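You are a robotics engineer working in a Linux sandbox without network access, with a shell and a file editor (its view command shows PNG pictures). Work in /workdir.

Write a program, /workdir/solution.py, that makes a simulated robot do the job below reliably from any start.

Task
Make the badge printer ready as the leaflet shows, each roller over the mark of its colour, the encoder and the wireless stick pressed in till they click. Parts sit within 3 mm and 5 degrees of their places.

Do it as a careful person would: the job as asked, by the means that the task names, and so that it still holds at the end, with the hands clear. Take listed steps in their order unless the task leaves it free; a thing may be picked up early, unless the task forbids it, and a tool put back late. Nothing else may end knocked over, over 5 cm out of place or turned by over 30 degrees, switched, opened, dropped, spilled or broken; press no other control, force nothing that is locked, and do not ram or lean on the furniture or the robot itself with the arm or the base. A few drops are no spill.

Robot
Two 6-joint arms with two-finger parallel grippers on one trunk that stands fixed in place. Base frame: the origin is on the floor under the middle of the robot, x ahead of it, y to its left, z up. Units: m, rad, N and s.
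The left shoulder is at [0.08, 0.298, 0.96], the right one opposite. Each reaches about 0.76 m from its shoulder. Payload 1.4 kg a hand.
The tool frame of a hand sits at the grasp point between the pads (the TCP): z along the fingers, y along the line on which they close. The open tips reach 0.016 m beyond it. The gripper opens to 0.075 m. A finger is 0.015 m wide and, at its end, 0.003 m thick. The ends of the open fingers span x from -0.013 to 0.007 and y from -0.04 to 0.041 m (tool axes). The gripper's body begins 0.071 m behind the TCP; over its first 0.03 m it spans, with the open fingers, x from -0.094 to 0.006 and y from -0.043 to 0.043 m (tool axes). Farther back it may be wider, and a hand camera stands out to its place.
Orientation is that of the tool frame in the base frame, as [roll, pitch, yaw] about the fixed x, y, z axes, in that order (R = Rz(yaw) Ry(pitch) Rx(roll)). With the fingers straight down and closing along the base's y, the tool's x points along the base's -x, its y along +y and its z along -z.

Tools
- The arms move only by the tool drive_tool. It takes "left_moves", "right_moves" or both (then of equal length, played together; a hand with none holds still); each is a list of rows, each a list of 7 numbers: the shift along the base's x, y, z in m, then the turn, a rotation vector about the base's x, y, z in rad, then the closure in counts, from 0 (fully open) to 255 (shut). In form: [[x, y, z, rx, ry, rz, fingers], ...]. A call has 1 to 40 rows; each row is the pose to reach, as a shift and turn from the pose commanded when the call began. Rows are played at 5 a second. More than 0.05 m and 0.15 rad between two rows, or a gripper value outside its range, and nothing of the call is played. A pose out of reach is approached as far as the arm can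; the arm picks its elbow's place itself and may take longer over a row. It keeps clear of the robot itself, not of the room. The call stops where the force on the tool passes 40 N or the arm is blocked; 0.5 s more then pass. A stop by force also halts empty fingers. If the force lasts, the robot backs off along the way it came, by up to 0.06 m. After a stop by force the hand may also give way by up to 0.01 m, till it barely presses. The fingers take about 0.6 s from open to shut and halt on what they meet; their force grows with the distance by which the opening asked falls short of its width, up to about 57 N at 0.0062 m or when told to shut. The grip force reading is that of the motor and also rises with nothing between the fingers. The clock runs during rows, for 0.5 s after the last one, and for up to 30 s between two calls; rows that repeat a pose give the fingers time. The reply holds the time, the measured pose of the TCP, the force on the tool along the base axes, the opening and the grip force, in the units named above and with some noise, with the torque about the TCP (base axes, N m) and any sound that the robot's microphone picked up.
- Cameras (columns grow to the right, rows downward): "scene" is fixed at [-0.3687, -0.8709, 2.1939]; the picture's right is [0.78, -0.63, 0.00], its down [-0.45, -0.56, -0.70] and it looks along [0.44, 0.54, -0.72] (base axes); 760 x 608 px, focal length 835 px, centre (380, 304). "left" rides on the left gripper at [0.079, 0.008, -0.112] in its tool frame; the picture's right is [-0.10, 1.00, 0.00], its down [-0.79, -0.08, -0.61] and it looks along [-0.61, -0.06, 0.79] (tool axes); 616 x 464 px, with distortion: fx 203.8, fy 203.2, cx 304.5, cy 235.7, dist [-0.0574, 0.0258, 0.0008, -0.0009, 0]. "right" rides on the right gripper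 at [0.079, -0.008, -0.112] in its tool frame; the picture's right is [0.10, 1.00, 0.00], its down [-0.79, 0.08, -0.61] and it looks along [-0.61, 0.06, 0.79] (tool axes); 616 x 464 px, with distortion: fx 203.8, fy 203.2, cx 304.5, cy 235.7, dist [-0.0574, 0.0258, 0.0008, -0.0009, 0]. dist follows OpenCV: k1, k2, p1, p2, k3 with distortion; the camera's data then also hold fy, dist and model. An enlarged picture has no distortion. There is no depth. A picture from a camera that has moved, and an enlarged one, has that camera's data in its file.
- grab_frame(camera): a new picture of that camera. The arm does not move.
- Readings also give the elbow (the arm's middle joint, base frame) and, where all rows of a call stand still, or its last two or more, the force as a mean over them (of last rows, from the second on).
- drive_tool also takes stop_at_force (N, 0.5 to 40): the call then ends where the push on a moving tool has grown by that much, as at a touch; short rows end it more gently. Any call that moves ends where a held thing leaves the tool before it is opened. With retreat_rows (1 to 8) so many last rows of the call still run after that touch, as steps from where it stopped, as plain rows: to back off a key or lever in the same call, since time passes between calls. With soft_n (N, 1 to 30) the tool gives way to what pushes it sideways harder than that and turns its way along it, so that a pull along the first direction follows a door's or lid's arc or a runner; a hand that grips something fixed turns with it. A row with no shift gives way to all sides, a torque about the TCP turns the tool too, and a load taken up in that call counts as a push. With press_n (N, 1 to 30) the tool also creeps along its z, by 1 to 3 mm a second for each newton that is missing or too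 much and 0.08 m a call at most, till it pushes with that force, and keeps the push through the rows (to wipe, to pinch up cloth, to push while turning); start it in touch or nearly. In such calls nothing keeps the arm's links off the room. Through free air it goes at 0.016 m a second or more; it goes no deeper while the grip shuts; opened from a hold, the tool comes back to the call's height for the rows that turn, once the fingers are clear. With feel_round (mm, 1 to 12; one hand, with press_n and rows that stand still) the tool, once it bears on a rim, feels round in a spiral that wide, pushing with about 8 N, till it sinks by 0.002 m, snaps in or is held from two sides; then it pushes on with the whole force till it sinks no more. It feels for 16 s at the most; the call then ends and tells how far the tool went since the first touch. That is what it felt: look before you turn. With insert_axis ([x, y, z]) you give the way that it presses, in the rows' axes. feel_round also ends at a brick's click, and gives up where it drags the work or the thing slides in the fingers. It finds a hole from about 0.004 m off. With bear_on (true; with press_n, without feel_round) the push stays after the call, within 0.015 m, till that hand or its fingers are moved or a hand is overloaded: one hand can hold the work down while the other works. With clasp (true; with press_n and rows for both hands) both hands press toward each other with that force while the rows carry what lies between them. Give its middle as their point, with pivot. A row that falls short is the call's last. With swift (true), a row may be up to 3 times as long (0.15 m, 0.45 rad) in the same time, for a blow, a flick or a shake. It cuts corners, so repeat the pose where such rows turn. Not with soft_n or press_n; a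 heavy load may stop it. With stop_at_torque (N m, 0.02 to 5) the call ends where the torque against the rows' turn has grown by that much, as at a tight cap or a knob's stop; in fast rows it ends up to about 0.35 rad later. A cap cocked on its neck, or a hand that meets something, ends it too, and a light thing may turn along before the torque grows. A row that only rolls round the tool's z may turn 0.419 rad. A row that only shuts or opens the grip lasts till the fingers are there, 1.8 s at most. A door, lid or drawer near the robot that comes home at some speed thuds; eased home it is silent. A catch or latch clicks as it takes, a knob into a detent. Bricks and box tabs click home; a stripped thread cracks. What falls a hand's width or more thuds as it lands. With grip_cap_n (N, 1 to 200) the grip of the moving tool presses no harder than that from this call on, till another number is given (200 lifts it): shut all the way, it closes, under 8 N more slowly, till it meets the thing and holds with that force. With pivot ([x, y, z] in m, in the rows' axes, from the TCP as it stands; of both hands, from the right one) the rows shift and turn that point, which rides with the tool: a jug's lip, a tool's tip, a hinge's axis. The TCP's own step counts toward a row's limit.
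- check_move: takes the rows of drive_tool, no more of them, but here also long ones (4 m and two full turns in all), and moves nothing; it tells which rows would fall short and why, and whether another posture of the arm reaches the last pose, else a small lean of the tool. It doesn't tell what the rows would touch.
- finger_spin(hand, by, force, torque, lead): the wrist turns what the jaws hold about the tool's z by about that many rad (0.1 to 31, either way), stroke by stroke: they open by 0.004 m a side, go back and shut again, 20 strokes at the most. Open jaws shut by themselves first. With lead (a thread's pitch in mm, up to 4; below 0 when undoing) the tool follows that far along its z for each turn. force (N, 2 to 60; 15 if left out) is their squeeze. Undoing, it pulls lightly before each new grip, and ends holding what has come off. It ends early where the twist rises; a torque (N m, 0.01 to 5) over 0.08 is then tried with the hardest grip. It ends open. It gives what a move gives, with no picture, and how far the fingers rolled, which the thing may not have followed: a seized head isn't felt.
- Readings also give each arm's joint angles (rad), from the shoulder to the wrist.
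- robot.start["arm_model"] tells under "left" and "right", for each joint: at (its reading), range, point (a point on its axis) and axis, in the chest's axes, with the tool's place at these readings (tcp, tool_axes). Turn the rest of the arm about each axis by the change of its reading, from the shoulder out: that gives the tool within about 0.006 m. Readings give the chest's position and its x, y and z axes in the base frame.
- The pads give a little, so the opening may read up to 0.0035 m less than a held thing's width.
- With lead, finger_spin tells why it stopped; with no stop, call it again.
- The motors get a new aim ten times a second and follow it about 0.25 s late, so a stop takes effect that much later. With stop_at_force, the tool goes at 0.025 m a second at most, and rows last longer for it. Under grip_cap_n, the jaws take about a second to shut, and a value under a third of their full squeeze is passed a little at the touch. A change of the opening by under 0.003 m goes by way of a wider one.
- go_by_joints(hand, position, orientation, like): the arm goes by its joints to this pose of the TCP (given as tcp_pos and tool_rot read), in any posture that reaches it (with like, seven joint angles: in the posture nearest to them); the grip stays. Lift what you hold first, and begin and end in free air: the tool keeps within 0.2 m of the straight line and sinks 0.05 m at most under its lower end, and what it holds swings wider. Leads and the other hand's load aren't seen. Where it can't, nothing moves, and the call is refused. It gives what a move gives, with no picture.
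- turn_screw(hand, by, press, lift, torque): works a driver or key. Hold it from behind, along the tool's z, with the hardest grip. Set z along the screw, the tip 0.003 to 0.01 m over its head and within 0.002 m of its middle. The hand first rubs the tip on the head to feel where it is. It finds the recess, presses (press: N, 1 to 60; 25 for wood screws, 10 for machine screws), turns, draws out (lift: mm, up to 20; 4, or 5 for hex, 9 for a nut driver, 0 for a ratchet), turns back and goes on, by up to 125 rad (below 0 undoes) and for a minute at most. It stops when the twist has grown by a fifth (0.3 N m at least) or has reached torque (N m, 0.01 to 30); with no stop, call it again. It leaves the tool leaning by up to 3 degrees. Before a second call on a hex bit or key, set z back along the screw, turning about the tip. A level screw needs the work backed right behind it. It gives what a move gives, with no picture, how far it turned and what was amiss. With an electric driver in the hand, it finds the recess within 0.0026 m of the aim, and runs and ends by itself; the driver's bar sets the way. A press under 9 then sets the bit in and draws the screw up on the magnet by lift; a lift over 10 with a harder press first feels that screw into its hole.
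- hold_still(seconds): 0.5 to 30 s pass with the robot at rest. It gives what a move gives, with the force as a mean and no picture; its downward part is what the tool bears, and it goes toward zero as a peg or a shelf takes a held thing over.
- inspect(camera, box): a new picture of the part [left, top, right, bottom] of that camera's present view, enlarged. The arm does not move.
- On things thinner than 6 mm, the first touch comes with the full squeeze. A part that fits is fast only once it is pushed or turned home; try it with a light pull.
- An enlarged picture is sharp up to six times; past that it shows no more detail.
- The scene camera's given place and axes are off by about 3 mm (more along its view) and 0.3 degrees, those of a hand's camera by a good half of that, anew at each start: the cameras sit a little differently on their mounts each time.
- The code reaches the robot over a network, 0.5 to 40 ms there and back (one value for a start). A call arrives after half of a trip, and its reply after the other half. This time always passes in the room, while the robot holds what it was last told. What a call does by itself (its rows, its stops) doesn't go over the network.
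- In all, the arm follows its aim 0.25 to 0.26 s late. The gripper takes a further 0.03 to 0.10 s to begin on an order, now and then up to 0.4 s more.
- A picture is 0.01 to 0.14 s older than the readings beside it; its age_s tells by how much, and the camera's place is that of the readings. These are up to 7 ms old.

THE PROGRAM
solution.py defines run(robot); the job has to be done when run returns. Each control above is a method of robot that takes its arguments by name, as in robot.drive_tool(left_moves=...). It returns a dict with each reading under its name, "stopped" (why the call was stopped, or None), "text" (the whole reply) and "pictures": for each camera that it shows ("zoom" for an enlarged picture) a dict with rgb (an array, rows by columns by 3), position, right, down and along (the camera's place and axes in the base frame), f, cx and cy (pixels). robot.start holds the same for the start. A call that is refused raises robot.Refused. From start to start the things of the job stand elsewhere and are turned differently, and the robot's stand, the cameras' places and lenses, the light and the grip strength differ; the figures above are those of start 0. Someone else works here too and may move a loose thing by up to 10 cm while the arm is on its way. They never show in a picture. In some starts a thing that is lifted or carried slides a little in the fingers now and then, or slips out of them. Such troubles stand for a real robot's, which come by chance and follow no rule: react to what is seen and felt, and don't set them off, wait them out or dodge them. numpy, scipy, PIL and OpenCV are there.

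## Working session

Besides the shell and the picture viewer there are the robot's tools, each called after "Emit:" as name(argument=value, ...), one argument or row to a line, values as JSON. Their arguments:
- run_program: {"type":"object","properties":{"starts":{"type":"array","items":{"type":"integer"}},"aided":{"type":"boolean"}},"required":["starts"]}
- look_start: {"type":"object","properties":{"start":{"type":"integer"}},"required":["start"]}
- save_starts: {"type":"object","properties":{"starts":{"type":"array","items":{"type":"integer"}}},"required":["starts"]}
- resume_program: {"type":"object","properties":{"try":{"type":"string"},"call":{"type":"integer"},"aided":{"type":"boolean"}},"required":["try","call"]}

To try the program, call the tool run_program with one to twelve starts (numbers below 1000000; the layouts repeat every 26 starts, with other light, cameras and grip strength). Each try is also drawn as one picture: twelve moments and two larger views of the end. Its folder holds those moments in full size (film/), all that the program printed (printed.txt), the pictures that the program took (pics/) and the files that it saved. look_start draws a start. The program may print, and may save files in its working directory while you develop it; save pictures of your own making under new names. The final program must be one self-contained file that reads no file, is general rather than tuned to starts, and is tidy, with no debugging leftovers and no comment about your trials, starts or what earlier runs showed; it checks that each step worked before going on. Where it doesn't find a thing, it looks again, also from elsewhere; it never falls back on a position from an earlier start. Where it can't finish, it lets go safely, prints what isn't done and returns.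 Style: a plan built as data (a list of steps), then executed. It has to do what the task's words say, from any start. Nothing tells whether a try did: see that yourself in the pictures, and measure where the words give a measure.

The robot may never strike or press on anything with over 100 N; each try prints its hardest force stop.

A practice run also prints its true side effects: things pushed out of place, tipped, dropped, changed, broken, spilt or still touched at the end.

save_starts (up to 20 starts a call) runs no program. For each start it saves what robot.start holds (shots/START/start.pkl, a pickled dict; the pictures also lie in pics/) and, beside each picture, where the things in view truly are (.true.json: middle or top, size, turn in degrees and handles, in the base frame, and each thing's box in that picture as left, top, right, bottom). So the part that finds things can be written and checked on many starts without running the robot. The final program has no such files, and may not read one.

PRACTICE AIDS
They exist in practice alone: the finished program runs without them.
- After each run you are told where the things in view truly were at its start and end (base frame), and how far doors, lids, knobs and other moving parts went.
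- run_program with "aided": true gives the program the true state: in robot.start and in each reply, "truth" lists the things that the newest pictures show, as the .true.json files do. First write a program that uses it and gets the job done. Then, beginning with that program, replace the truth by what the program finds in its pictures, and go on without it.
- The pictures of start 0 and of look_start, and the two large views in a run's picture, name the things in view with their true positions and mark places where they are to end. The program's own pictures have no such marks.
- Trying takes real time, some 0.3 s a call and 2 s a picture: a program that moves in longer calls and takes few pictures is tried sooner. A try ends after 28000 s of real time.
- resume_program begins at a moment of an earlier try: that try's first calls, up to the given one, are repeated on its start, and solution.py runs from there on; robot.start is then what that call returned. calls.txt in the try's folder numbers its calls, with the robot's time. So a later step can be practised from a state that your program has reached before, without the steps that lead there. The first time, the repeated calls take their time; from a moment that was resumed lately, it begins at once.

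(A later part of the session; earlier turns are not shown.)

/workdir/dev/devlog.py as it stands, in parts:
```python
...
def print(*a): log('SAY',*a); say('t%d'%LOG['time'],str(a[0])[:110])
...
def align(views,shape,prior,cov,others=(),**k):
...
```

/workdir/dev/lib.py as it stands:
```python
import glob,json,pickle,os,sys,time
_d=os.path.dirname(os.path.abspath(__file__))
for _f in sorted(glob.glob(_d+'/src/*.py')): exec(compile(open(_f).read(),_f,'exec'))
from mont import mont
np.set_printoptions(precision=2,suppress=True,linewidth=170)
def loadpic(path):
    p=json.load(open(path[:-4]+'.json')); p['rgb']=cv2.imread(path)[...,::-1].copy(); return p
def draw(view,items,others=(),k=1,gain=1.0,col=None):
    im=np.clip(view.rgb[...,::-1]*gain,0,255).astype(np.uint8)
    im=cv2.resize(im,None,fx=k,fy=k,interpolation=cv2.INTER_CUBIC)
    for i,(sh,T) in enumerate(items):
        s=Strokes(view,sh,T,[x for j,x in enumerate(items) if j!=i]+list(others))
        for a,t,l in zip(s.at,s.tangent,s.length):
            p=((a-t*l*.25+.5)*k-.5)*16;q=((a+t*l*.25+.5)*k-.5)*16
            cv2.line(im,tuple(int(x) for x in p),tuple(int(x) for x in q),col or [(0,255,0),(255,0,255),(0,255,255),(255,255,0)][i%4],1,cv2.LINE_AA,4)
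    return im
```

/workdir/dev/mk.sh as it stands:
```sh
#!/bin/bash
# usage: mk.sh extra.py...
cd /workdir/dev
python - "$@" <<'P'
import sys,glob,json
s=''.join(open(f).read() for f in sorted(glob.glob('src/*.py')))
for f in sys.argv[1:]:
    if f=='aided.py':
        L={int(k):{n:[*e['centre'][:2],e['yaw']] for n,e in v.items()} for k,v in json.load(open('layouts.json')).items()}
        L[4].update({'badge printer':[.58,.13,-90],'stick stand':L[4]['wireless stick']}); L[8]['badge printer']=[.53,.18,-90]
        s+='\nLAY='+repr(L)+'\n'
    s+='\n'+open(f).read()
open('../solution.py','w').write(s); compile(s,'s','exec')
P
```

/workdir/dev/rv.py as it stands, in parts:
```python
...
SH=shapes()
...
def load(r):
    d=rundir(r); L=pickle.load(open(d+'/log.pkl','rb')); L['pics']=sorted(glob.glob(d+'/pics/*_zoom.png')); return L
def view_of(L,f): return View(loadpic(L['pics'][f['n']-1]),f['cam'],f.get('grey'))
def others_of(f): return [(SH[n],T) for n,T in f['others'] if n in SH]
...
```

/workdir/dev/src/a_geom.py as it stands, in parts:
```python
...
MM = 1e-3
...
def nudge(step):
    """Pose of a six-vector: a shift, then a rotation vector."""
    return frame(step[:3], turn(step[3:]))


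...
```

```bash
cd /workdir/dev; cat src/h_job.py; cat devlog.py; cat sim.py
```

```text
# ---------------------------------------------------------------- doing the job

def grip_doubt(along, across, pitch, other):
    """The doubt about a part between the pads, in the tool's axes."""
    return np.diag(np.r_[np.array([along, across, along]) * MM, np.array([other, pitch, other]) * DEG] ** 2)


JUST_GRIPPED, FIRM, SLID = grip_doubt(1.5, 0.8, 2, 1.2), grip_doubt(0.3, 0.2, 0.5, 0.3), grip_doubt(4, 0.8, 7, 1.2)
ASKEW = grip_doubt(7, 1.5, 12, 5)
HOVER, NUDGE, ENTRIES, TURNS = 0.006, 5.0, 16, 14
SPOTS = np.array(list(product(np.linspace(-4, 4, 21) * MM, repeat=2)))
IN_PLACE = limits(2.8, 2.8, 2.5, 3.5, 3.5)


def caught(misses, catch):
    """The chance that guides catch a part that seems to miss them by some shifts."""
    return 1 / (1 + np.sum((misses / catch) ** 4, -1))


def half_turns(seat, pose):
    return HALF_TURN if (inv(seat) @ pose)[0, 0] < 0 else np.eye(4)


class Job(Bench):
    """Takes the parts to their seats, and makes up for what goes wrong on the way."""

    # -- looking

    def observe_held(self, arm, view):
        """Measures how a part lies in the fingers; it counts as slid only if that fits clearly better."""
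        part, view.pose = arm.held, arm.tool @ arm.mount
        to_part = adjoint(inv(arm.hold) @ frame(PAD))
        fits = [align([view], part.shape, part.pose, to_part @ doubt @ to_part.T, self.scene(part) + arm.body())
                for doubt in (arm.hold_doubt, SLID, ASKEW)]
        fit = fits[np.argmax([fit.quality - odds for fit, odds in zip(fits, (0, 0.08, 0.16))])]
        if fit.quality > 0.27:
            arm.hold, arm.hold_doubt = inv(arm.tool) @ fit.pose, FIRM
            arm.correct(0)
        return fit.quality > 0.27

    def look_at_held(self, arm):
        """Makes sure that a part is still in the hand; where it is too thin to be felt, by sight."""
        seen = self.observe_held(arm, arm.picture_of(carry(arm.held.pose, arm.held.block.corners), 25))
        if arm.gap < 0.5 * arm.grip or (not seen and arm.grip < 4 * MM):
            raise Lost("it slipped out of the fingers")

    def look_at(self, arm, part):
        """Measures where a part is, at first together with its holder; gives the merit of that."""
        thing = self.holder_of(part) or part
        size = np.sqrt(np.diag(self.belief.doubt(arm, thing.pose, thing))[:3].max())
        view = arm.picture_of(np.r_[carry(part.pose, part.block.corners), carry(thing.pose, thing.block.corners)], 14 + 3000 * size)
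        merit = self.observe(arm, view, thing)
        if merit and thing is not part:
            self.observe(arm, view, part, widely=False)
        return merit

    def look_for(self, arm, part, least):
        """Makes sure that a part is where it was; where it is seen with too little merit, it is sought close by."""
        merit, thing, before = self.look_at(arm, part), self.holder_of(part) or part, part.pose
        if merit < least and thing.pose[2, 3] < TABLE + 0.02:
            view = arm.picture(WHOLE)
            thing.merit = self.observe(arm, view, thing) + 0.1
            self.search([(arm, view)], thing, FAIR)
        if norm((part.pose - before)[:2, 3]) > 0.015 or abs(np.sin(heading(inv(before) @ part.pose))) > 0.15:
            raise Trouble("it has been moved")
        if not merit:
            raise Lost("it is not where it was")
        part.pose = part.pose @ half_turns(before, part.pose)

    def look_at_seat(self, arm, part):
        around = part.block.corners + np.sign(part.block.corners - part.block.middle) * (0.03, 0.03, 0)
        view = arm.picture_of(np.r_[carry(part.seat(), around), carry(part.pose, part.block.corners)], 6)
        if arm.held:
            self.observe_held(arm, view)
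        self.observe(arm, view, self.printer)
        if part.base is not self.printer:
            self.observe(arm, view, part.base, widely=False)
        return view

    def is_seated(self, arm, part):
        """Looks at a part that has been let go at its seat; where it is hidden or seems amiss, also from higher up."""
        flip, amiss = half_turns(part.seat(), part.pose), 0
        for rise in (0.04, 0.025, 0.025):
            arm.glide(shifted(arm.tool, UP * rise))
            self.put(part, part.seat() @ flip, level_doubt(0.4, 0.4), part.base)
            view = self.look_at_seat(arm, part)
            doubt, others = self.belief.doubt(arm, part.pose, part), self.scene(part) + arm.body()
            near, far = (align([view], part.shape, part.pose, doubt + more, others) for more in (0, spread(5, 6)))
            beside = np.any(np.abs(offset(part.seat() @ flip, far.pose)) > IN_PLACE)
            if beside and far.merit > max(near.merit + 0.07, 0.25) and not part.click:
                amiss += 1
                if amiss == 2:
                    self.put(part, far.pose, spread(1, 1), part.base)
                    return False
            elif max(near.merit, far.merit) > 0.25:
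                self.observe(arm, view, part, widely=False)
                return True
        return True

    # -- handling

    def pick(self, part, move):
        arm = move.arm
        for other in self.arms:
            if other is not arm:
                other.fold(self.blocks())
        tips = carry(part.pose @ move.grasp, fingers(0).corners)[:, 2].min()
        clear = carry(part.pose, part.shape.corners)[:, 2].max() - tips + 0.008
        arm.opening = move.gap
        arm.travel(shifted(part.pose @ move.grasp, UP * (clear + 0.035)), self.blocks())
        pads, fine = frame(PAD), np.diag(1 / limits(2, 1.2, 1.5, 2, 2))
        self.look_for(arm, part, SURE)
        arm.glide(shifted(part.pose @ move.grasp, UP * clear))
        self.look_for(arm, part, DOUBTFUL)
        arm.settle(shifted(part.pose @ move.grasp, UP * clear) @ pads, pads, fine / 2)
        arm.glide(part.pose @ move.grasp)
        arm.settle(part.pose @ move.grasp @ pads, pads, fine)
        arm.set_fingers(0)
        if not move.least_width - 0.005 < arm.gap < move.width + 0.003:
            part.misses += 1
            raise Lost("the fingers missed it")
        arm.held, arm.hold, arm.grip = part, inv(move.grasp), arm.gap
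        arm.hold_doubt = JUST_GRIPPED if move.width == move.least_width else ASKEW
        for holder in self.holders:
            holder.load.pop(part, None)
        arm.glide(shifted(arm.tool, UP * LIFT))

    def line_up(self, arm, part, gate):
        """Brings a part, by sight, to where a turn of the shoulder alone takes it down through a pose."""
        across = 0.4 * part.catch
        sizes = np.r_[across, across, 3 * MM, 1.7 * DEG, 1.7 * DEG, np.clip(across / norm(part.shape.high[:2]), 0.4 * DEG, 2 * DEG)]
        for left in range(4, -1, -1):
            self.look_at_seat(arm, part)
            dip = arm.motions(arm.hold)[:, 1]
            shear = np.eye(6) - np.outer(dip / dip[2] * (1, 1, 0, 1, 1, 1), np.eye(6)[2])
            goal, measure = gate() @ nudge(dip / dip[2] * HOVER), shear / sizes[:, None]
            if not left or norm(measure @ offset(part.pose, goal)) < 1.3:
                return dip
            arm.settle(goal, arm.hold, measure, 3)

    def lower(self, arm, part, goal, beyond):
        """Lowers a part in short steps until it is down or goes no further; tells the height that is left."""
        urge, height = np.zeros(6), part.pose[2, 3] - goal[2, 3]
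        while height > 0.0015:
            way, step = goal[:2, 3] - part.pose[:2, 3], min(height + beyond, 0.009)
            short = arm.follow(arm.line(arm.tool, shifted(arm.tool, np.r_[way, -step])), 0.004, urge=urge)
            before, height = height, part.pose[2, 3] - goal[2, 3]
            if before - height < 0.0012:
                break
            urge += 0.5 * short
        return height

    def press(self, arm, force):
        arm.follow(arm.line(arm.tool, shifted(arm.tool, -UP * 0.002)), 0.008, -UP * force)

    def push_home(self, arm, part, goal, beyond):
        """Takes a part down to a pose, with a push where it catches or has to click; tells whether it got there."""
        if part.click:
            for force in (part.click, 1.4 * part.click):
                self.press(arm, force)
                if "snap" in arm.heard or part.pose[2, 3] - goal[2, 3] > part.guide - 0.002:
                    break
            return "snap" in arm.heard
        height = self.lower(arm, part, goal, beyond)
        while height > 0.0025:
            self.press(arm, NUDGE)
            before, height = height, self.lower(arm, part, goal, beyond)
            if before - height < 0.002:
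                break
        self.look_at_seat(arm, part)
        return part.pose[2, 3] - goal[2, 3] < min(0.003, part.guide / 2)

    def insert(self, arm, part, station):
        """Tries to enter a part into its guides, each time where they are then likeliest to be."""
        flip = half_turns(part.seat(), station.pose)
        drop = station.drop * (not part.click)
        level, spot, odds = part.guide, np.zeros(2), np.exp(-norm(SPOTS, axis=1) / 0.0007)

        def goal(height):
            return part.seat() @ frame((*spot, height)) @ flip

        arm.heard = ""
        arm.travel(goal(level + 0.025) @ inv(arm.hold), self.blocks(part))
        self.look_at_seat(arm, part)
        for _ in range(ENTRIES):
            arm.glide(goal(level + HOVER) @ inv(arm.hold))
            dip = self.line_up(arm, part, lambda: goal(level))
            depth = part.pose[2, 3] - goal(level - 0.004)[2, 3]
            arm.follow(np.array([arm.joints, arm.joints - np.eye(6)[1] * depth / dip[2]]), 0.004)
            tried = carry(inv(part.seat()), part.pose[:3, 3])[:2]
            if self.push_home(arm, part, goal(drop), 0.002 * (drop == 0)):
                return
            height = part.pose[2, 3] - part.seat()[2, 3]
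            level = part.guide if height > part.guide - 0.008 else height
            odds *= 1 - 0.6 * caught(SPOTS - tried, part.catch)
            spot = SPOTS[np.argmax(caught(SPOTS[:, None] - SPOTS, part.catch) @ odds)]
            arm.glide(shifted(arm.tool, UP * (level + HOVER + 0.004 - height)))
        raise Trouble("it does not go in")

    def release(self, arm, station):
        arm.held = None
        arm.set_fingers(station.gaps[0])

    def seat(self, arm, part, station):
        self.insert(arm, part, station)
        self.release(arm, station)
        if not self.is_seated(arm, part):
            raise Trouble("it does not sit right")
        self.fitted[part] = part.place

    def set_down(self, arm, part, station):
        arm.travel(shifted(station.pose, UP * 0.025) @ inv(arm.hold), self.blocks(part))
        self.look_at_held(arm)
        arm.glide(shifted(station.pose, UP * 0.008) @ inv(arm.hold))
        self.lower(arm, part, station.pose, 0.003)
        self.release(arm, station)
        self.put(part, station.pose, level_doubt(4, 4))
        arm.glide(shifted(arm.tool, UP * 0.04))
        if not self.look_at(arm, part):
            raise Lost("it did not stay where it was put")

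    def deliver(self, arm, wanted, to_seat):
        """Leaves a part at its seat, if asked to and the way it is held allows that, or else near a wanted pose."""
        part = arm.held
        self.look_at_held(arm)
        station = plan_release(arm, self.things(), self.ground, wanted, to_seat)
        if station is None:
            raise Stuck("there is no place to put it")
        (self.set_down if station.drop is None else self.seat)(arm, part, station)

    def advance(self, part):
        """Does the next thing that brings a part nearer to its seat."""
        holding = [arm for arm in self.arms if arm.held]
        if holding:
            self.deliver(holding[0], part.pose, False)
        elif part.pose is None:
            self.survey()
        else:
            move = plan_move(part, self.arms, self.things(), self.ground)
            if move is None:
                raise Stuck("no grasp reaches it")
            self.pick(part, move)
            self.deliver(move.arm, move.target.pose, move.target.drop is not None)

    def lose(self, part):
        """Frees the fingers and gives up the place of a part; at first its holder's too, which may have been moved."""
        for arm in self.arms:
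            arm.held = None
            if arm.opening == 0 and arm.gap > 1 * MM:
                arm.set_fingers(min(arm.gap + 0.01, FULL_GAP))
        holder = self.holder_of(part)
        if holder and part.misses > 1:
            del holder.load[part]
        self.forget(self.holder_of(part) or part)

    # -- the steps of the plan

    def fit(self, name):
        part = self.parts[name]
        for _ in range(TURNS):
            try:
                self.advance(part)
            except Trouble as trouble:
                print(f"{name}: {trouble}")
                if isinstance(trouble, Lost):
                    self.lose(part)
            if part in self.fitted:
                return
        raise Stuck("too many attempts have failed")

    def withdraw(self):
        """Lets go of what is still held, on the table, and takes both hands away."""
        for arm in self.arms:
            with suppress(Trouble, Stuck):
                if arm.held:
                    self.deliver(arm, arm.held.pose, False)
            with suppress(Trouble):
                arm.fold(self.blocks())


PLAN = [
    ("find the printer and its parts", Job.survey),
    ("lay the red feed roller over the red mark", Job.fit, "feed roller"),
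    ("lay the blue cleaning roller over the blue mark", Job.fit, "cleaning roller"),
    ("press the encoder in till it clicks", Job.fit, "encoder"),
    ("put the ribbon cassette in", Job.fit, "ribbon cassette"),
    ("put the hood on", Job.fit, "hood"),
    ("stand the hopper in its place", Job.fit, "hopper"),
    ("put the blank cards into the hopper", Job.fit, "card stack"),
    ("lay the weight on the cards", Job.fit, "card weight"),
    ("put the lid on the hopper", Job.fit, "hopper lid"),
    ("stand the catcher in its place", Job.fit, "catcher"),
    ("press the wireless stick in till it clicks", Job.fit, "wireless stick"),
]


def run(robot):
    job = Job(robot)
    for done, (_, action, *arguments) in enumerate(PLAN):
        try:
            action(job, *arguments)
        except (Trouble, Stuck) as trouble:
            print(f"Stopped: {trouble}. Not done: " + "; ".join(words for words, *_ in PLAN[done:]))
            break
    else:
        print("The printer is ready.")
    job.withdraw()

# ======== development only
import pickle, time, traceback, sys
np.set_printoptions(precision=2,suppress=True,linewidth=200)
_out=open('log.txt','w'); say=print
def log(*a): say(*a,file=_out,flush=True)
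def print(*a): log('SAY',*a); say('t%d'%LOG['time'],str(a[0])[:110])
SC=np.r_[[1/MM]*3,[1/DEG]*3]
LOG=dict(n=0,fits=[],moves=[],calls=0,time=0,rounds=[])
def f6(v): return '['+' '.join('%.1f'%x for x in v)+']'
def wrap(cls,name,after):
    old=getattr(cls,name)
    def new(self,*a,**k):
        r=old(self,*a,**k); after(self,r,*a,**k); return r
    setattr(cls,name,new)
wrap(Job,'__init__',lambda s,r,robot: LOG.update(job=s))
def _pic(self,r,box): LOG['n']+=1; r.n=LOG['n']
wrap(Arm,'picture',_pic)
_align=align
def align(views,shape,prior,cov,others=(),**k):
    fit=_align(views,shape,prior,cov,others,**k)
    who=sys._getframe(1); who=(who.f_back if who.f_code.co_name.startswith('<') else who).f_code.co_name
    if who in ('sightings','search_leaflet','max'): return fit
    job=LOG['job']; names={id(t.shape):t.name for t in job.stock}; names[id(HAND_BODY)]='body'
    for g in range(77): names[id(fingers(g))]=g
    nm=names.get(id(shape)) or next((h.name for h in job.holders if shape.solids[0] is h.shape.solids[0]),'?'); n=getattr(views[0],'n',0)
    if fit.count: log('    pic%d %s q%.2f n%d d%s sd%s'%(n,nm,fit.quality,fit.count,f6(offset(prior,fit.pose)*SC),f6(np.sqrt(np.diag(cov))*SC)))
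    LOG['fits'].append(dict(n=n,name=nm,who=who,cam=views[0].pose,grey=views[0].grey,prior=prior,cov=cov,others=[(names.get(id(s)),T) for s,T in others],pose=fit.pose,q=fit.quality))
    return fit
def _study(self,r,views):
    log('ROUND',[v.n for a,v in views],' '.join('%s%.2f'%(t.name.split()[-1][:4],t.merit) for t in self.stock if t.merit and t not in self.fitted))
    LOG['rounds'].append(dict(views=[dict(n=v.n,arm=a.name,cam=a.tool@a.mount,tool=a.tool,grey=a.grey,motors=a.motors,mount=a.mount) for a,v in views],poses={t.name:t.pose for t in self.things()}))
wrap(Bench,'study',_study)
wrap(Bench,'survey',lambda s,r: log('FOUND',', '.join('%s %s'%(t.name,f6([*t.pose[:2,3]/MM,heading(t.pose)/DEG])) for t in s.things())))
_follow=Arm.follow
def follow(self,route,pace,push=None,urge=0.0):
    free=pace!=.004
    q0=self.joints.copy(); sag=self.sag.copy(); st=self.sticking.copy(); r=_follow(self,route,pace,push,urge)
    T=self.frames(route[-1])[-1]; way=np.sign(route[-1]-route[-2])
    LOG['moves'].append(dict(arm=self.name,q0=q0,want=route[-1],got=self.joints.copy(),motors=self.motors.copy(),way=way,sag=sag,st=st,free=free,pace=pace,held=self.held and self.held.name,n=LOG['n']))
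    log('  %s p%d%s dq%s miss%s mm%s gap%.1f t%.0f c%d'%(self.name[0],pace/MM,'' if push is None else ' push%d'%-push[2],f6((route[-1]-q0)/DEG),f6((self.joints-route[-1])/DEG),f6((self.tool[:3,3]-T[:3,3])/MM),self.gap/MM,LOG['time'],LOG['calls']),
          'REL'+f6(offset(self.held.seat(),self.held.pose)*SC) if self.held and norm(self.held.pose[:2,3]-self.held.seat()[:2,3])<.03 else '')
    return r
Arm.follow=follow
def _call(self,reply,control,**k):
    LOG['calls']+=1; LOG['time']=reply.get('time',LOG['time'])
    x=[l for l in reply.get('text','').split('\n') if not l.startswith(('left','right','time','chest','stops so far'))]
    if control!='inspect' and (x or reply.get('stopped')): log('   !!',x)
wrap(Arm,'call',_call)
wrap(Arm,'set_fingers',lambda s,r,o: log('  fingers %.1f -> %.1f'%(o/MM,s.gap/MM)))
_plan=plan_move
def plan_move(part,*a):
    t0=time.time(); m=_plan(part,*a)
    if m is None: log('PLAN',part.name,'none'); return m
    d=lambda st: 'tilt%d q%s'%(np.arccos(-(st.pose@m.grasp)[2,2])/DEG+.5,np.round(m.arm.joints_for(st.pose@m.grasp)/DEG).astype(int))
    sk=' skew%d/%d'%((np.arctan2(m.grasp[1,1],m.grasp[0,1])/DEG+45.5)%90-45,round(np.arcsin(m.grasp[2,1])/DEG)) if m.width!=m.least_width else ''
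    log('PLAN',part.name,m.arm.name,'cost%.1f w%d gap %d%s'%(m.cost,m.width/MM+.5,m.gap/MM,sk),d(m.source),'->',d(m.target),'to',f6(m.target.pose[:3,3]*1000),'c%d'%LOG['calls'],'%.1fs'%(time.time()-t0))
    return m
_rel=plan_release
def plan_release(arm,*a):
    s=_rel(arm,*a); log('RELEASE',s and 'cost%.1f gap%d drop%s at%s'%(s.costs[0],s.gaps[0]/MM,s.drop,f6([*s.pose[:2,3]/MM,heading(s.pose)/DEG])),'wanted',f6([*a[2][:2,3]/MM,heading(a[2])/DEG]))
    if a[3] and (s is None or s.drop is None): say('t%d'%LOG['time'],'regrasp',arm.held.name)
    return s
def _seated(self,r,arm,part):
    T=part.seat()@half_turns(part.seat(),part.pose); d=offset(T,part.pose)*SC; log('DONE',part.name,r,f6(d),'t%d'%LOG['time'])
wrap(Job,'is_seated',_seated)
_run=run
def run(robot):
    try: _run(robot)
    except Exception: say(traceback.format_exc()[-600:])
    finally: pickle.dump({k:v for k,v in LOG.items() if k!='job'},open('log.pkl','wb'))
from lib import *
D=os.path.dirname(os.path.abspath(__file__)) if '__file__' in globals() else '.'
LAY={int(k):v for k,v in json.load(open('/workdir/dev/layouts.json')).items()}
LAY[4].update({'badge printer':dict(centre=[0.58,0.13,.79],yaw=-90),'stick stand':dict(LAY[4]['wireless stick'])})
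LAY[8].update({'badge printer':dict(centre=[0.53,0.18,.79],yaw=-90)})
LF={int(k):v for k,v in json.load(open('/workdir/dev/leaflets.json')).items()}
NAMES={'feed roller':'feed roller','cleaning roller':'cleaning roller','encoder':'card encoder','ribbon cassette':'ribbon cassette','hood':'printer hood','hopper':'card hopper','card stack':'blank card stack','card weight':'card weight','hopper lid':'hopper lid','catcher':'card catcher','wireless stick':'wireless stick','printer':'badge printer','roller rest':'roller rest','stick stand':'stick stand'}
class R:
    def __init__(s,n): s.start=pickle.load(open('/workdir/shots/%d/start.pkl'%n,'rb'))
def world(s):
    L=LAY[s%26]; b=Bench(R(s))
    for t in b.stock:
        if t.name=='leaflet': x,y,a=LF[s%26]; t.pose=b.printer.pose@flat(x*MM,y*MM,0,a*DEG); continue
        e=L[NAMES[t.name]]; c=e['centre']
        t.pose=flat(c[0],c[1],{'feed roller':.757,'cleaning roller':.757,'wireless stick':.75}.get(t.name,.74),(e['yaw']+90)*DEG)
    b.ground=np.concatenate([carry(t.pose,t.block.corners)[:,:2] for t in b.things()])
    return b
def descr(m,pose):
    T=pose@m.grasp; q=postures(m.arm.side,T)
    return 't%d/b%d'%(np.arccos(-T[2,2])/DEG+.5,q[2]/DEG)
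if __name__=='__main__':
  for s in [int(a) for a in sys.argv[1:]] or range(20):
    b=world(s); t0=time.time(); out=[]
    for p in b.parts.values():
        seat=p.seat(); o=p.name.split()[-1][:4]+':'
        for leg in range(3):
            m=plan_move(p,b.arms,b.things(),b.ground)
            if m is None: o+='FAIL'; break
            p.pose=m.target.pose; seated=norm(p.pose[:2,3]-seat[:2,3])<.002; drop=p.pose[2,3]-seat[2,3] if seated else 0
            o+='%s%.1f w%d %s>%s'%(m.arm.name[0].upper(),m.cost,m.width/MM+.5,descr(m,m.source.pose),descr(m,m.target.pose))+(' d%d'%(drop/MM+.5) if drop>1e-4 else '')+(' skew%d/%d'%((np.arctan2(m.grasp[1,1],m.grasp[0,1])/DEG+45.5)%90-45,round(np.arcsin(m.grasp[2,1])/DEG)) if m.width!=m.least_width else '')
            if seated: break
            o+=' + '
        if m is None or m.cost>3.5 or leg: out.append(o)
        p.pose=seat
    print(s,'P(%.2f,%.2f)'%tuple(b.printer.pose[:2,3]),'%.0fs'%(time.time()-t0),' | '.join(out),flush=True)
```

```bash
cd /workdir/dev; cat lib.py; ./mk.sh devlog.py; (timeout 550 python sim.py 0 1 2 3 4 5 6 7 8 9 > o1.txt 2>&1 &  timeout 550 python sim.py 10 11 12 13 14 15 16 17 18 19 > o2.txt 2>&1; wait); cat o1.txt o2.txt
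```

```text
import glob,json,pickle,os,sys,time
_d=os.path.dirname(os.path.abspath(__file__))
for _f in sorted(glob.glob(_d+'/src/*.py')): exec(compile(open(_f).read(),_f,'exec'))
from mont import mont
np.set_printoptions(precision=2,suppress=True,linewidth=170)
def loadpic(path):
    p=json.load(open(path[:-4]+'.json')); p['rgb']=cv2.imread(path)[...,::-1].copy(); return p
def draw(view,items,others=(),k=1,gain=1.0,col=None):
    im=np.clip(view.rgb[...,::-1]*gain,0,255).astype(np.uint8)
    im=cv2.resize(im,None,fx=k,fy=k,interpolation=cv2.INTER_CUBIC)
    for i,(sh,T) in enumerate(items):
        s=Strokes(view,sh,T,[x for j,x in enumerate(items) if j!=i]+list(others))
        for a,t,l in zip(s.at,s.tangent,s.length):
            p=((a-t*l*.25+.5)*k-.5)*16;q=((a+t*l*.25+.5)*k-.5)*16
            cv2.line(im,tuple(int(x) for x in p),tuple(int(x) for x in q),col or [(0,255,0),(255,0,255),(0,255,255),(255,255,0)][i%4],1,cv2.LINE_AA,4)
    return im
0 P(0.53,0.23) 16s hopp:L4.8 w60 t35/b38>t35/b50 d3 | weig:R2.9 w28 t0/b81>t0/b80 + L0.3 w28 t25/b50>t25/b58 | catc:R3.8 w60 t30/b44>t30/b82 + L0.0 w60 t0/b55>t0/b52
1 P(0.53,0.18) 8s catc:R2.7 w60 t10/b52>t10/b99 + L0.0 w60 t0/b51>t0/b50
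2 P(0.58,0.03) 35s hood:L3.7 w25 t50/b53>t50/b51 skew20/0 | stac:R3.6 w54 t40/b67>t40/b28 d19 | catc:R4.5 w3 t30/b45>t30/b98 + L0.8 w3 t20/b66>t20/b44
3 P(0.58,0.03) 45s hopp:R5.4 w31 t60/b31>t60/b103 | stac:R3.8 w57 t31/b123>t31/b41 d19 skew0/-10 | catc:R3.7 w60 t20/b45>t20/b90 + L0.8 w3 t25/b52>t25/b55
4 P(0.58,0.13) 37s hood:L3.7 w14 t30/b54>t30/b60 + L0.8 w56 t30/b57>t30/b48 | stac:R5.1 w63 t45/b121>t45/b46 d42 skew-17/-5 | catc:R3.6 w60 t25/b51>t25/b74 + L0.7 w3 t20/b51>t20/b49
5 P(0.58,0.13) 52s hood:L3.6 w56 t65/b41>t65/b99 | stac:R4.4 w64 t50/b114>t50/b47 d36 skew-17/0 | catc:R6.4 w60 t50/b39>t50/b89 + L0.7 w3 t20/b51>t20/b49
6 P(0.53,0.23) 18s hopp:R4.1 w60 t60/b32>t60/b51 | stac:R3.8 w54 t5/b47>t5/b53 + L1.2 w54 t30/b53>t30/b43 d24 | catc:R2.6 w60 t5/b50>t5/b79 + L0.0 w60 t0/b56>t0/b52
7 P(0.58,-0.07) 58s roll:L3.5 w16 t5/b61>t5/b47 + R0.9 w16 t30/b87>t30/b49 d3 | cass:L4.2 w29 t45/b106>t45/b44 d3 | stac:FAIL | catc:R5.3 w60 t35/b43>t35/b99 + L1.6 w3 t35/b41>t35/b61
8 P(0.53,0.18) 50s stac:FAIL | catc:R3.1 w60 t30/b55>t30/b105 + L0.0 w60 t0/b51>t0/b51
9 P(0.58,0.03) 47s hood:L3.6 w31 t45/b70>t45/b52 skew30/0 | catc:R6.7 w60 t55/b44>t55/b94 + L0.8 w3 t25/b55>t25/b55
10 P(0.58,0.13) 51s stac:R4.4 w64 t50/b69>t50/b47 d36 skew-17/0 | catc:R4.1 w3 t25/b50>t25/b90 + L0.7 w3 t20/b53>t20/b49
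11 P(0.58,0.23) 64s enco:FAIL | hopp:R3.8 w2 t50/b102>t50/b34 | stac:L5.8 w60 t40/b35>t40/b37 d42 skew12/0 | weig:R4.1 w10 t30/b44>t30/b77 + L0.8 w28 t30/b51>t30/b47
12 P(0.58,0.03) 52s hood:L4.1 w20 t60/b44>t60/b51 skew10/0 | weig:R4.6 w30 t50/b40>t50/b59 skew-29/0 | catc:R3.7 w60 t25/b47>t25/b91 + L0.8 w3 t25/b52>t25/b55
13 P(0.53,0.18) 17s hood:L4.4 w56 t70/b36>t70/b120 | catc:R2.9 w60 t20/b47>t20/b107 + L0.0 w60 t0/b52>t0/b50
14 P(0.53,0.18) 11s catc:R3.8 w60 t30/b44>t30/b102 + L0.0 w60 t0/b56>t0/b51
15 P(0.63,0.08) 32s cass:L4.7 w29 t50/b55>t50/b48 d3 | hood:L14.4 w25 t75/b24>t75/b83 skew-39/0 + L2.1 w56 t45/b70>t45/b47 | stac:R6.3 w63 t50/b100>t50/b35 d30 skew-17/-5 | catc:FAIL
16 P(0.63,0.13) 23s cass:L4.1 w29 t40/b80>t40/b39 d3 | hood:L5.8 w31 t70/b50>t70/b56 skew20/0 | hopp:R10.3 w36 t50/b43>t50/b53 skew-19/0 + R2.4 w2 t45/b84>t45/b43 | stac:R7.5 w63 t55/b41>t55/b36 d30 skew-17/-5 | catc:R3.7 w60 t15/b52>t15/b61 + L1.0 w3 t30/b51>t30/b46
17 P(0.53,0.13) 23s catc:R5.1 w3 t45/b46>t45/b72 + L0.0 w60 t0/b52>t0/b52
18 P(0.58,0.13) 52s stac:R4.4 w64 t50/b87>t50/b47 d36 skew-17/0 | catc:R5.8 w3 t45/b44>t45/b114 + L0.8 w3 t20/b55>t20/b49
19 P(0.48,0.28) 28s hood:L4.7 w23 t60/b41>t60/b83 skew20/0 | catc:R9.7 w8 t56/b27>t56/b68 skew0/10 + L0.0 w60 t5/b53>t5/b69
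```

```bash
cd /workdir/runs/021_start11; head -60 log.txt | cut -c1-220; ls; cat ../../dev/rv.py
```

```text
    pic2 75 q0.79 n69 d[-0.3 -0.6 -2.9 -0.0 0.0 -0.0] sd[2.4 2.4 2.4 0.1 0.1 0.1]
  fingers 0.0 -> 0.0
    pic4 75 q0.74 n66 d[1.5 1.5 -2.9 -0.0 0.0 0.0] sd[2.4 2.4 2.4 0.1 0.1 0.1]
  fingers 0.0 -> 0.0
    pic6 printer q0.52 n44 d[0.1 0.1 0.1 0.0 0.0 -0.0] sd[0.4 1.1 0.5 0.2 0.2 0.1]
    pic6 printer q0.52 n44 d[-0.3 0.1 0.8 -0.0 0.0 0.0] sd[5.2 5.1 4.2 0.6 0.6 0.6]
    pic8 printer q0.37 n164 d[0.7 13.4 49.7 2.8 -1.6 -0.9] sd[36.3 28.8 35.9 2.4 3.3 3.3]
    pic8 printer q0.38 n167 d[0.1 13.4 50.3 3.0 -1.6 -0.8] sd[36.8 29.2 36.3 2.5 3.3 3.3]
    pic8 card weight q0.47 n18 d[0.1 0.1 0.4 0.0 0.1 0.0] sd[0.9 0.6 1.4 0.2 0.3 0.7]
    pic8 card weight q0.47 n17 d[0.4 0.3 1.2 0.1 0.2 0.0] sd[4.7 4.7 3.9 0.6 0.7 0.9]
ROUND [5, 6, 7, 8] prin1.00 leaf0.56 stac0.42 weig0.40
  l p28 dq[3.8 -8.9 13.0 18.7 -6.4 4.6] miss[-0.2 -0.3 0.7 -0.7 0.1 0.2] mm[0.8 -1.3 -1.5] gap0.0 t42 c15 
  r p28 dq[4.3 -11.5 12.5 16.9 -7.0 9.4] miss[0.1 -0.6 1.0 -0.4 -0.0 0.1] mm[-2.5 -0.7 -1.3] gap0.0 t45 c16 
    pic9 printer q0.70 n303 d[-1.4 -5.9 -0.7 -0.2 0.1 -0.3] sd[2.2 4.4 2.5 0.4 0.3 0.4]
    pic10 printer q0.60 n40 d[0.1 -0.0 0.0 0.0 -0.0 -0.0] sd[0.5 0.5 0.5 0.1 0.2 0.1]
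    pic12 printer q0.46 n206 d[-3.4 14.0 6.6 1.4 0.5 -0.2] sd[3.1 4.5 3.1 0.5 0.3 0.4]
    pic12 printer q0.67 n300 d[-4.4 27.4 9.6 2.8 -0.3 1.0] sd[6.7 6.8 6.5 0.8 0.7 0.7]
    pic9 card weight q0.40 n10 d[0.2 -0.2 -0.7 -0.1 -0.1 -0.0] sd[1.1 0.9 1.0 0.2 0.2 0.5]
    pic9 card weight q0.52 n13 d[3.3 7.6 0.6 0.2 -0.0 -0.5] sd[6.0 6.9 7.3 0.6 0.6 0.8]
    pic11 card weight q0.20 n3 d[-0.7 -0.2 0.5 0.0 0.1 0.1] sd[1.2 1.5 1.5 0.2 0.3 0.5]
    pic11 card weight q0.35 n7 d[-2.3 -0.8 1.2 -0.1 0.2 -0.1] sd[5.0 5.3 4.6 0.6 0.7 0.8]
    pic12 card weight q0.33 n6 d[-0.3 -0.7 -0.3 -0.1 -0.0 -0.0] sd[2.3 1.7 3.1 0.5 0.5 0.7]
    pic12 card weight q0.38 n7 d[-1.3 2.7 -1.6 0.1 -0.1 -0.3] sd[5.3 5.4 5.3 0.8 0.8 0.9]
    pic9 card stack q0.45 n5 d[0.9 -0.1 -0.5 0.2 0.1 0.1] sd[2.6 1.9 1.8 0.5 0.4 0.8]
    pic9 card stack q0.81 n9 d[1.9 -2.1 -2.0 0.0 -0.2 0.1] sd[5.9 6.8 6.6 0.8 0.7 1.0]
    pic11 card stack q0.02 n0 d[-0.2 -0.4 -0.3 -0.0 0.0 0.0] sd[1.2 2.7 3.1 0.5 0.5 0.9]
    pic11 card stack q0.70 n9 d[-9.4 2.6 -7.1 0.5 0.7 -0.5] sd[5.4 5.5 5.5 0.8 0.8 1.0]
    pic12 card stack q0.76 n17 d[0.0 -0.9 -0.8 0.0 -0.1 -0.2] sd[1.4 3.4 3.5 0.6 0.7 0.8]
    pic9 roller rest q0.70 n66 d[0.0 0.0 -0.1 0.0 -0.0 0.0] sd[1.0 0.4 1.7 0.4 0.5 0.4]
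    pic12 roller rest q0.77 n5 d[-6.2 0.3 7.3 0.5 0.3 0.3] sd[6.9 4.1 6.4 0.6 0.6 0.8]
    pic12 stick stand q0.75 n26 d[-2.6 1.8 2.1 0.1 0.0 -1.0] sd[4.3 3.1 4.5 0.7 0.6 2.0]
    pic9 card weight q0.65 n16 d[-0.3 0.2 -0.5 -0.0 -0.0 0.2] sd[2.6 2.2 1.8 0.3 0.3 1.7]
    pic12 card weight q0.75 n15 d[-0.4 -0.2 -0.4 -0.0 -0.0 0.0] sd[1.8 1.4 2.4 0.5 0.4 1.3]
    pic12 hopper lid q0.47 n21 d[-1.8 0.6 0.9 0.3 -0.4 0.6] sd[1.4 1.8 2.3 0.5 0.4 0.8]
    pic12 hopper lid q0.48 n21 d[-2.0 0.6 1.1 0.4 0.0 0.5] sd[5.1 5.2 4.7 0.8 0.7 1.0]
    pic12 hopper q0.94 n6 d[-0.1 -0.0 -0.1 -0.0 -0.0 -0.0] sd[0.6 0.7 1.4 0.3 0.3 0.4]
    pic9 catcher q0.87 n4 d[-0.1 -0.1 0.1 0.0 0.0 0.0] sd[1.5 1.0 1.4 0.2 0.2 0.4]
    pic12 catcher q0.81 n64 d[-0.1 -0.1 -0.3 -0.0 0.0 -0.0] sd[0.5 0.4 1.0 0.3 0.3 0.4]
    pic12 ribbon cassette q0.56 n66 d[0.4 0.6 0.2 -0.0 -0.1 0.0] sd[1.3 0.9 1.7 0.3 0.3 0.3]
ROUND [9, 10, 11, 12] prin1.00 leaf0.56 rest0.71 stan0.71 cass0.58 hood0.68 hopp0.66 stac0.64 weig0.63 lid0.61 catc0.78
  r p28 dq[-8.4 33.0 -32.4 -15.3 1.8 -100.2] miss[-0.0 0.1 -0.1 0.4 -0.3 -0.2] mm[-1.1 0.1 -1.6] gap0.0 t61 c21 
  l p28 dq[-24.9 26.2 -20.4 -20.2 -6.8 66.4] miss[0.0 -0.1 0.5 0.4 0.3 -0.0] mm[-3.3 -0.3 -3.3] gap0.0 t66 c22 
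    pic13 printer q0.62 n387 d[5.8 -0.6 4.5 -0.1 -0.4 0.2] sd[2.4 3.3 2.5 0.4 0.4 0.4]
    pic14 printer q0.69 n126 d[-0.2 -0.1 -0.1 -0.0 0.2 0.1] sd[0.3 0.3 0.4 0.2 0.2 0.1]
    pic13 roller rest q0.42 n39 d[8.8 4.5 -0.4 0.0 -0.1 -1.1] sd[2.8 1.6 0.9 0.2 0.2 0.4]
    pic13 roller rest q0.70 n86 d[8.0 -6.6 -4.1 -0.8 -0.1 -0.8] sd[5.2 4.8 4.1 0.6 0.6 0.7]
    pic13 ribbon cassette q0.59 n109 d[0.0 0.4 -4.7 0.2 -0.8 0.1] sd[0.6 1.0 1.7 0.4 0.4 0.4]
    pic16 card weight q0.31 n9 d[-5.8 0.5 0.7 -0.2 0.3 0.1] sd[2.9 2.8 2.6 0.4 0.4 1.1]
    pic16 card weight q0.32 n9 d[-5.8 0.2 -0.4 -0.1 0.4 0.2] sd[5.2 5.1 4.4 0.7 0.7 1.3]
    pic16 hopper q0.22 n17 d[-0.4 2.4 5.2 0.4 0.2 -0.3] sd[1.5 1.3 2.7 0.3 0.4 0.6]
    pic16 hopper q0.52 n47 d[-1.4 -8.5 -7.3 -0.4 -0.4 1.2] sd[4.9 4.5 4.8 0.7 0.7 0.8]
    pic15 card stack q0.07 n0 d[-1.1 -1.7 -0.4 -0.0 0.1 -0.4] sd[1.3 1.8 1.8 0.3 0.4 0.7]
    pic15 card stack q0.68 n7 d[-4.6 5.4 -4.9 0.4 0.6 0.2] sd[4.5 4.9 4.3 0.7 0.7 0.9]
    pic16 card stack q0.61 n13 d[2.0 -1.2 -2.9 0.0 -0.1 -0.1] sd[2.1 1.2 2.9 0.6 0.6 0.8]
    pic16 catcher q0.65 n67 d[1.4 -3.4 -9.9 -1.4 0.1 0.2] sd[2.0 1.9 3.1 0.5 0.6 0.6]
    pic13 encoder q0.82 n9 d[0.0 -0.0 -0.1 0.0 0.0 0.4] sd[0.6 0.9 1.5 0.3 0.3 3.9]
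ROUND [13, 14, 15, 16] prin1.00 leaf0.56 rest0.71 stan0.71 enco0.62 cass0.58 hood0.68 hopp0.66 stac0.64 weig0.63 lid0.61 catc0.78
FOUND printer [594.3 225.6 -1.4], leaflet [872.4 270.4 1.9], roller rest [455.3 446.2 -7.9], stick stand [417.9 177.5 5.8], feed roller [452.0 422.4 -7.9], cleaning roller [458.6 470.0 -7.9], encoder [697.8 332.7 50.3], 
  l p28 dq[53.5 -34.6 48.3 -1.8 3.3 -86.8] miss[-0.2 0.0 -0.2 -0.2 -0.1 -0.2] mm[1.9 0.7 1.0] gap0.0 t76 c28 
  r p28 dq[-16.9 24.3 8.7 -58.1 -5.7 73.9] miss[-0.1 0.2 0.1 0.5 0.3 0.2] mm[-2.5 -1.6 -3.8] gap0.0 t81 c29 
calls.txt
film
film.png
log.pkl
log.txt
pics
printed.txt
solution.py
# review of a run: python rv.py RUN pic[:name] ...
from lib import *
def shapes():
    pr=make_printer(); ps=make_parts(pr); S={t.name:t.shape for t in [pr,make_leaflet()]+ps+make_holders({p.name:p for p in ps})}; S['body']=HAND_BODY
    for g in range(77): S[g]=fingers(g)
    return S
SH=shapes()
def rundir(r): return '/workdir/runs/'+r if os.path.isdir('/workdir/runs/'+r) else sorted(glob.glob('/workdir/runs/%s*'%r))[0]
def load(r):
    d=rundir(r); L=pickle.load(open(d+'/log.pkl','rb')); L['pics']=sorted(glob.glob(d+'/pics/*_zoom.png')); return L
def view_of(L,f): return View(loadpic(L['pics'][f['n']-1]),f['cam'],f.get('grey'))
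def others_of(f): return [(SH[n],T) for n,T in f['others'] if n in SH]
if __name__=='__main__':
    L=load(sys.argv[1]); ims=[]
    for a in sys.argv[2:]:
        n=int(a.rstrip('r')); fs=[f for f in L['fits'] if f['n']==n]
        if not fs or a.endswith('r'): ims.append(cv2.imread(L['pics'][n-1])); continue
        v=view_of(L,fs[0]); im=np.clip(v.rgb[...,::-1]*(200/np.percentile(v.rgb,97)),0,255).astype(np.uint8).copy()
        for i,f in enumerate(fs):
            s=Strokes(View(loadpic(L['pics'][n-1]),f['cam'],f.get('grey')),SH[f['name']],f['pose'],others_of(f))
            for p,t,l in zip(s.at,s.tangent,s.length):
                cv2.line(im,tuple(int(x) for x in (p-t*l*.25)*16),tuple(int(x) for x in (p+t*l*.25)*16),[(0,255,0),(255,0,255),(0,255,255),(255,255,0)][i%4],1,cv2.LINE_AA,4)
        cv2.putText(im,a,(4,16),0,.6,(255,255,255),2); ims.append(im)
    ims=[cv2.resize(i,(616,462)) for i in ims]
    while len(ims)%2 and len(ims)>1: ims.append(ims[0]*0)
    cv2.imwrite('ov.png',np.vstack([np.hstack(ims[i:i+2]) for i in range(0,len(ims),2)]))
```

```bash
cd /workdir/dev; python rv.py 021_start11 6 8 9 12; cat t37.py
```

```text
# replay of logged surveys through the finder
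from rv import *
import pickle
class R:
    def __init__(s,n): s.start=pickle.load(open('/workdir/shots/%d/start.pkl'%n,'rb'))
_sg=Bench.sightings; REC=[]
def sg(self,arm,view,thing):
    for m,g,f in _sg(self,arm,view,thing):
        REC.append((thing.name,m,f.pose)); yield m,g,f
Bench.sightings=sg
for r in sys.argv[1:]:
    L=load(r); b=Bench(R(int(r.split('start')[1]))); t0=time.time(); REC.clear(); ims=[]
    for rnd in (L['survey'][4:],L['survey'][:4]):
        views=[]
        for s in rnd:
            arm=b.arms[s['arm']=='right']; arm.mount=s['mount']; arm.grey=s['grey']
            T=links(arm.side,s['motors'])[-1]
            if norm(arm.motors-s['motors'])>1e-4: arm.take_in({arm.name+'_tcp_pos':T[:3,3],arm.name+'_tool_rot':to_angles(T),arm.name+'_finger_gap':0,'text':''},True)
            views.append((arm,View(loadpic(L['pics'][s['n']-1]),arm.tool@arm.mount,s['grey'])))
        b.study(views)
        print(r,'%.0fs'%(time.time()-t0),' '.join('%s%.2f'%(t.name.split()[-1][:4],t.merit) for t in b.stock if t.merit))
        for arm,v in views: v.pose=arm.tool@arm.mount; ims.append(draw(v,b.scene(),arm.body()))
    P=inv(L['poses']['printer'])
    out=[]
    for t in b.stock:
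        if t.pose is None: out.append(t.name+' MISSING'); continue
        d=offset(P@L['poses'][t.name],inv(b.printer.pose)@t.pose)
        bad=max([m for n,m,T in REC if n==t.name and norm((T-t.pose)[:2,3])>.03],default=0)
        out.append('%s %.0fmm %.0f° (f%.2f)'%(t.name.split()[-1][:4],norm(d[:2])/MM,(d[5]/DEG+90)%180-90,bad))
    print('   ',', '.join(out),'| leaflet',b.leaflet.pose is not None and offset(b.printer.pose,b.leaflet.pose)[[0,1,5]]/(MM,MM,DEG))
    cv2.imwrite('ov_%s.png'%r,cv2.resize(np.vstack([np.hstack(ims[:4]),np.hstack(ims[4:])]),None,fx=.75,fy=.75,interpolation=cv2.INTER_AREA))
```

View /workdir/dev/ov.png

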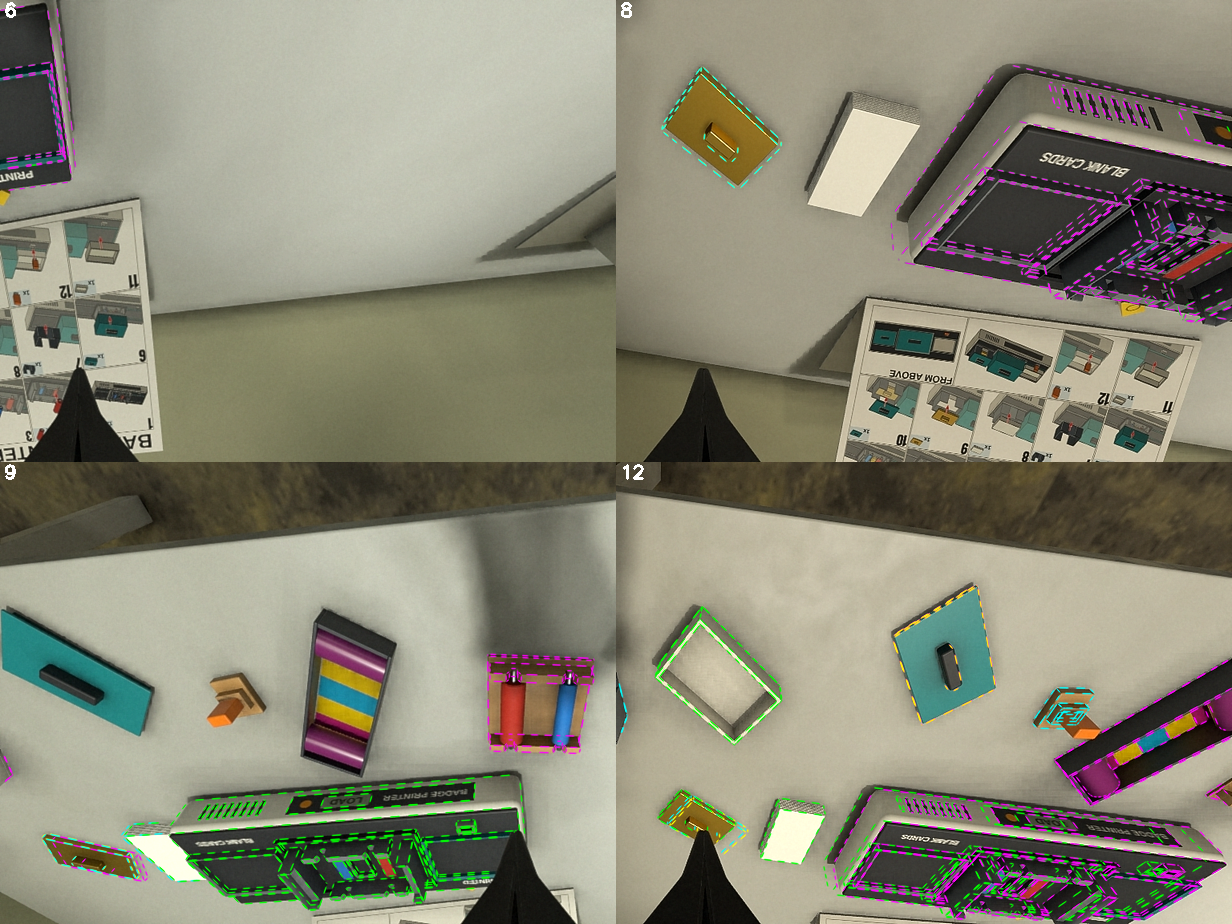

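```bash
cd /workdir/dev; cat > t43.py <<'E'
from rv import *
for d in sorted(glob.glob('/workdir/runs/01[6-9]*')+glob.glob('/workdir/runs/02*')):
    L=load(os.path.basename(d)); seen=set()
    for f in L['fits']:
        sd=np.sqrt(np.diag(f['cov'])[:3].max())
        if sd>0.009 and f['name'] in SH and f['who']=='observe' and (f['n'],f['name']) not in seen and f['q']>0:
            seen.add((f['n'],f['name']))
            v=view_of(L,f); t0=time.time(); rnd=np.random.default_rng(1); root=np.linalg.cholesky(f['cov'])
            res=[]
            for k in range(16):
                st=f['prior']@nudge(root@rnd.normal(size=6)*(k>0))
                fit=align([v],SH[f['name']],f['prior'],f['cov'],others_of(f),start=st,rounds=4)
                res.append((fit.quality,fit.count))
            print(os.path.basename(d),f['n'],f['name'],'sd%.0f q%.2f'%(sd/MM,f['q']),' '.join('%.2f/%d'%r for r in sorted(res,reverse=True)[:9]),'%.1fs'%(time.time()-t0),flush=True)
E
timeout 550 python t43.py
```

```text
017_start1 8 printer sd36 q0.59 0.60/285 0.59/281 0.59/279 0.59/279 0.59/279 0.59/279 0.59/279 0.59/279 0.59/279 3.7s
017_start12 5 printer sd33 q0.58 0.58/217 0.58/217 0.58/217 0.58/217 0.58/217 0.58/217 0.58/217 0.58/217 0.58/217 3.0s
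017_start14 8 printer sd36 q0.59 0.60/287 0.60/288 0.60/287 0.60/286 0.60/286 0.60/285 0.60/285 0.59/290 0.59/284 3.8s
017_start4 5 printer sd32 q0.64 0.64/380 0.64/380 0.64/380 0.64/380 0.64/380 0.64/380 0.64/379 0.64/380 0.64/379 4.3s
018_start8 8 printer sd35 q0.63 0.64/328 0.63/327 0.63/324 0.63/327 0.63/326 0.63/326 0.63/326 0.63/326 0.63/326 3.7s
019_start16 5 printer sd34 q0.64 0.64/373 0.64/373 0.64/373 0.64/373 0.64/372 0.64/372 0.64/372 0.64/372 0.64/372 4.1s
020_start11 8 printer sd36 q0.28 0.70/299 0.70/299 0.70/298 0.70/298 0.69/296 0.69/295 0.69/293 0.67/282 0.39/171 3.2s
020_start11 12 printer sd15 q0.69 0.69/311 0.69/311 0.69/311 0.69/311 0.69/311 0.69/311 0.69/311 0.69/311 0.69/311 3.0s
021_start11 8 printer sd36 q0.37 0.69/298 0.69/297 0.69/297 0.69/297 0.69/297 0.69/296 0.67/286 0.66/294 0.58/249 3.5s
```

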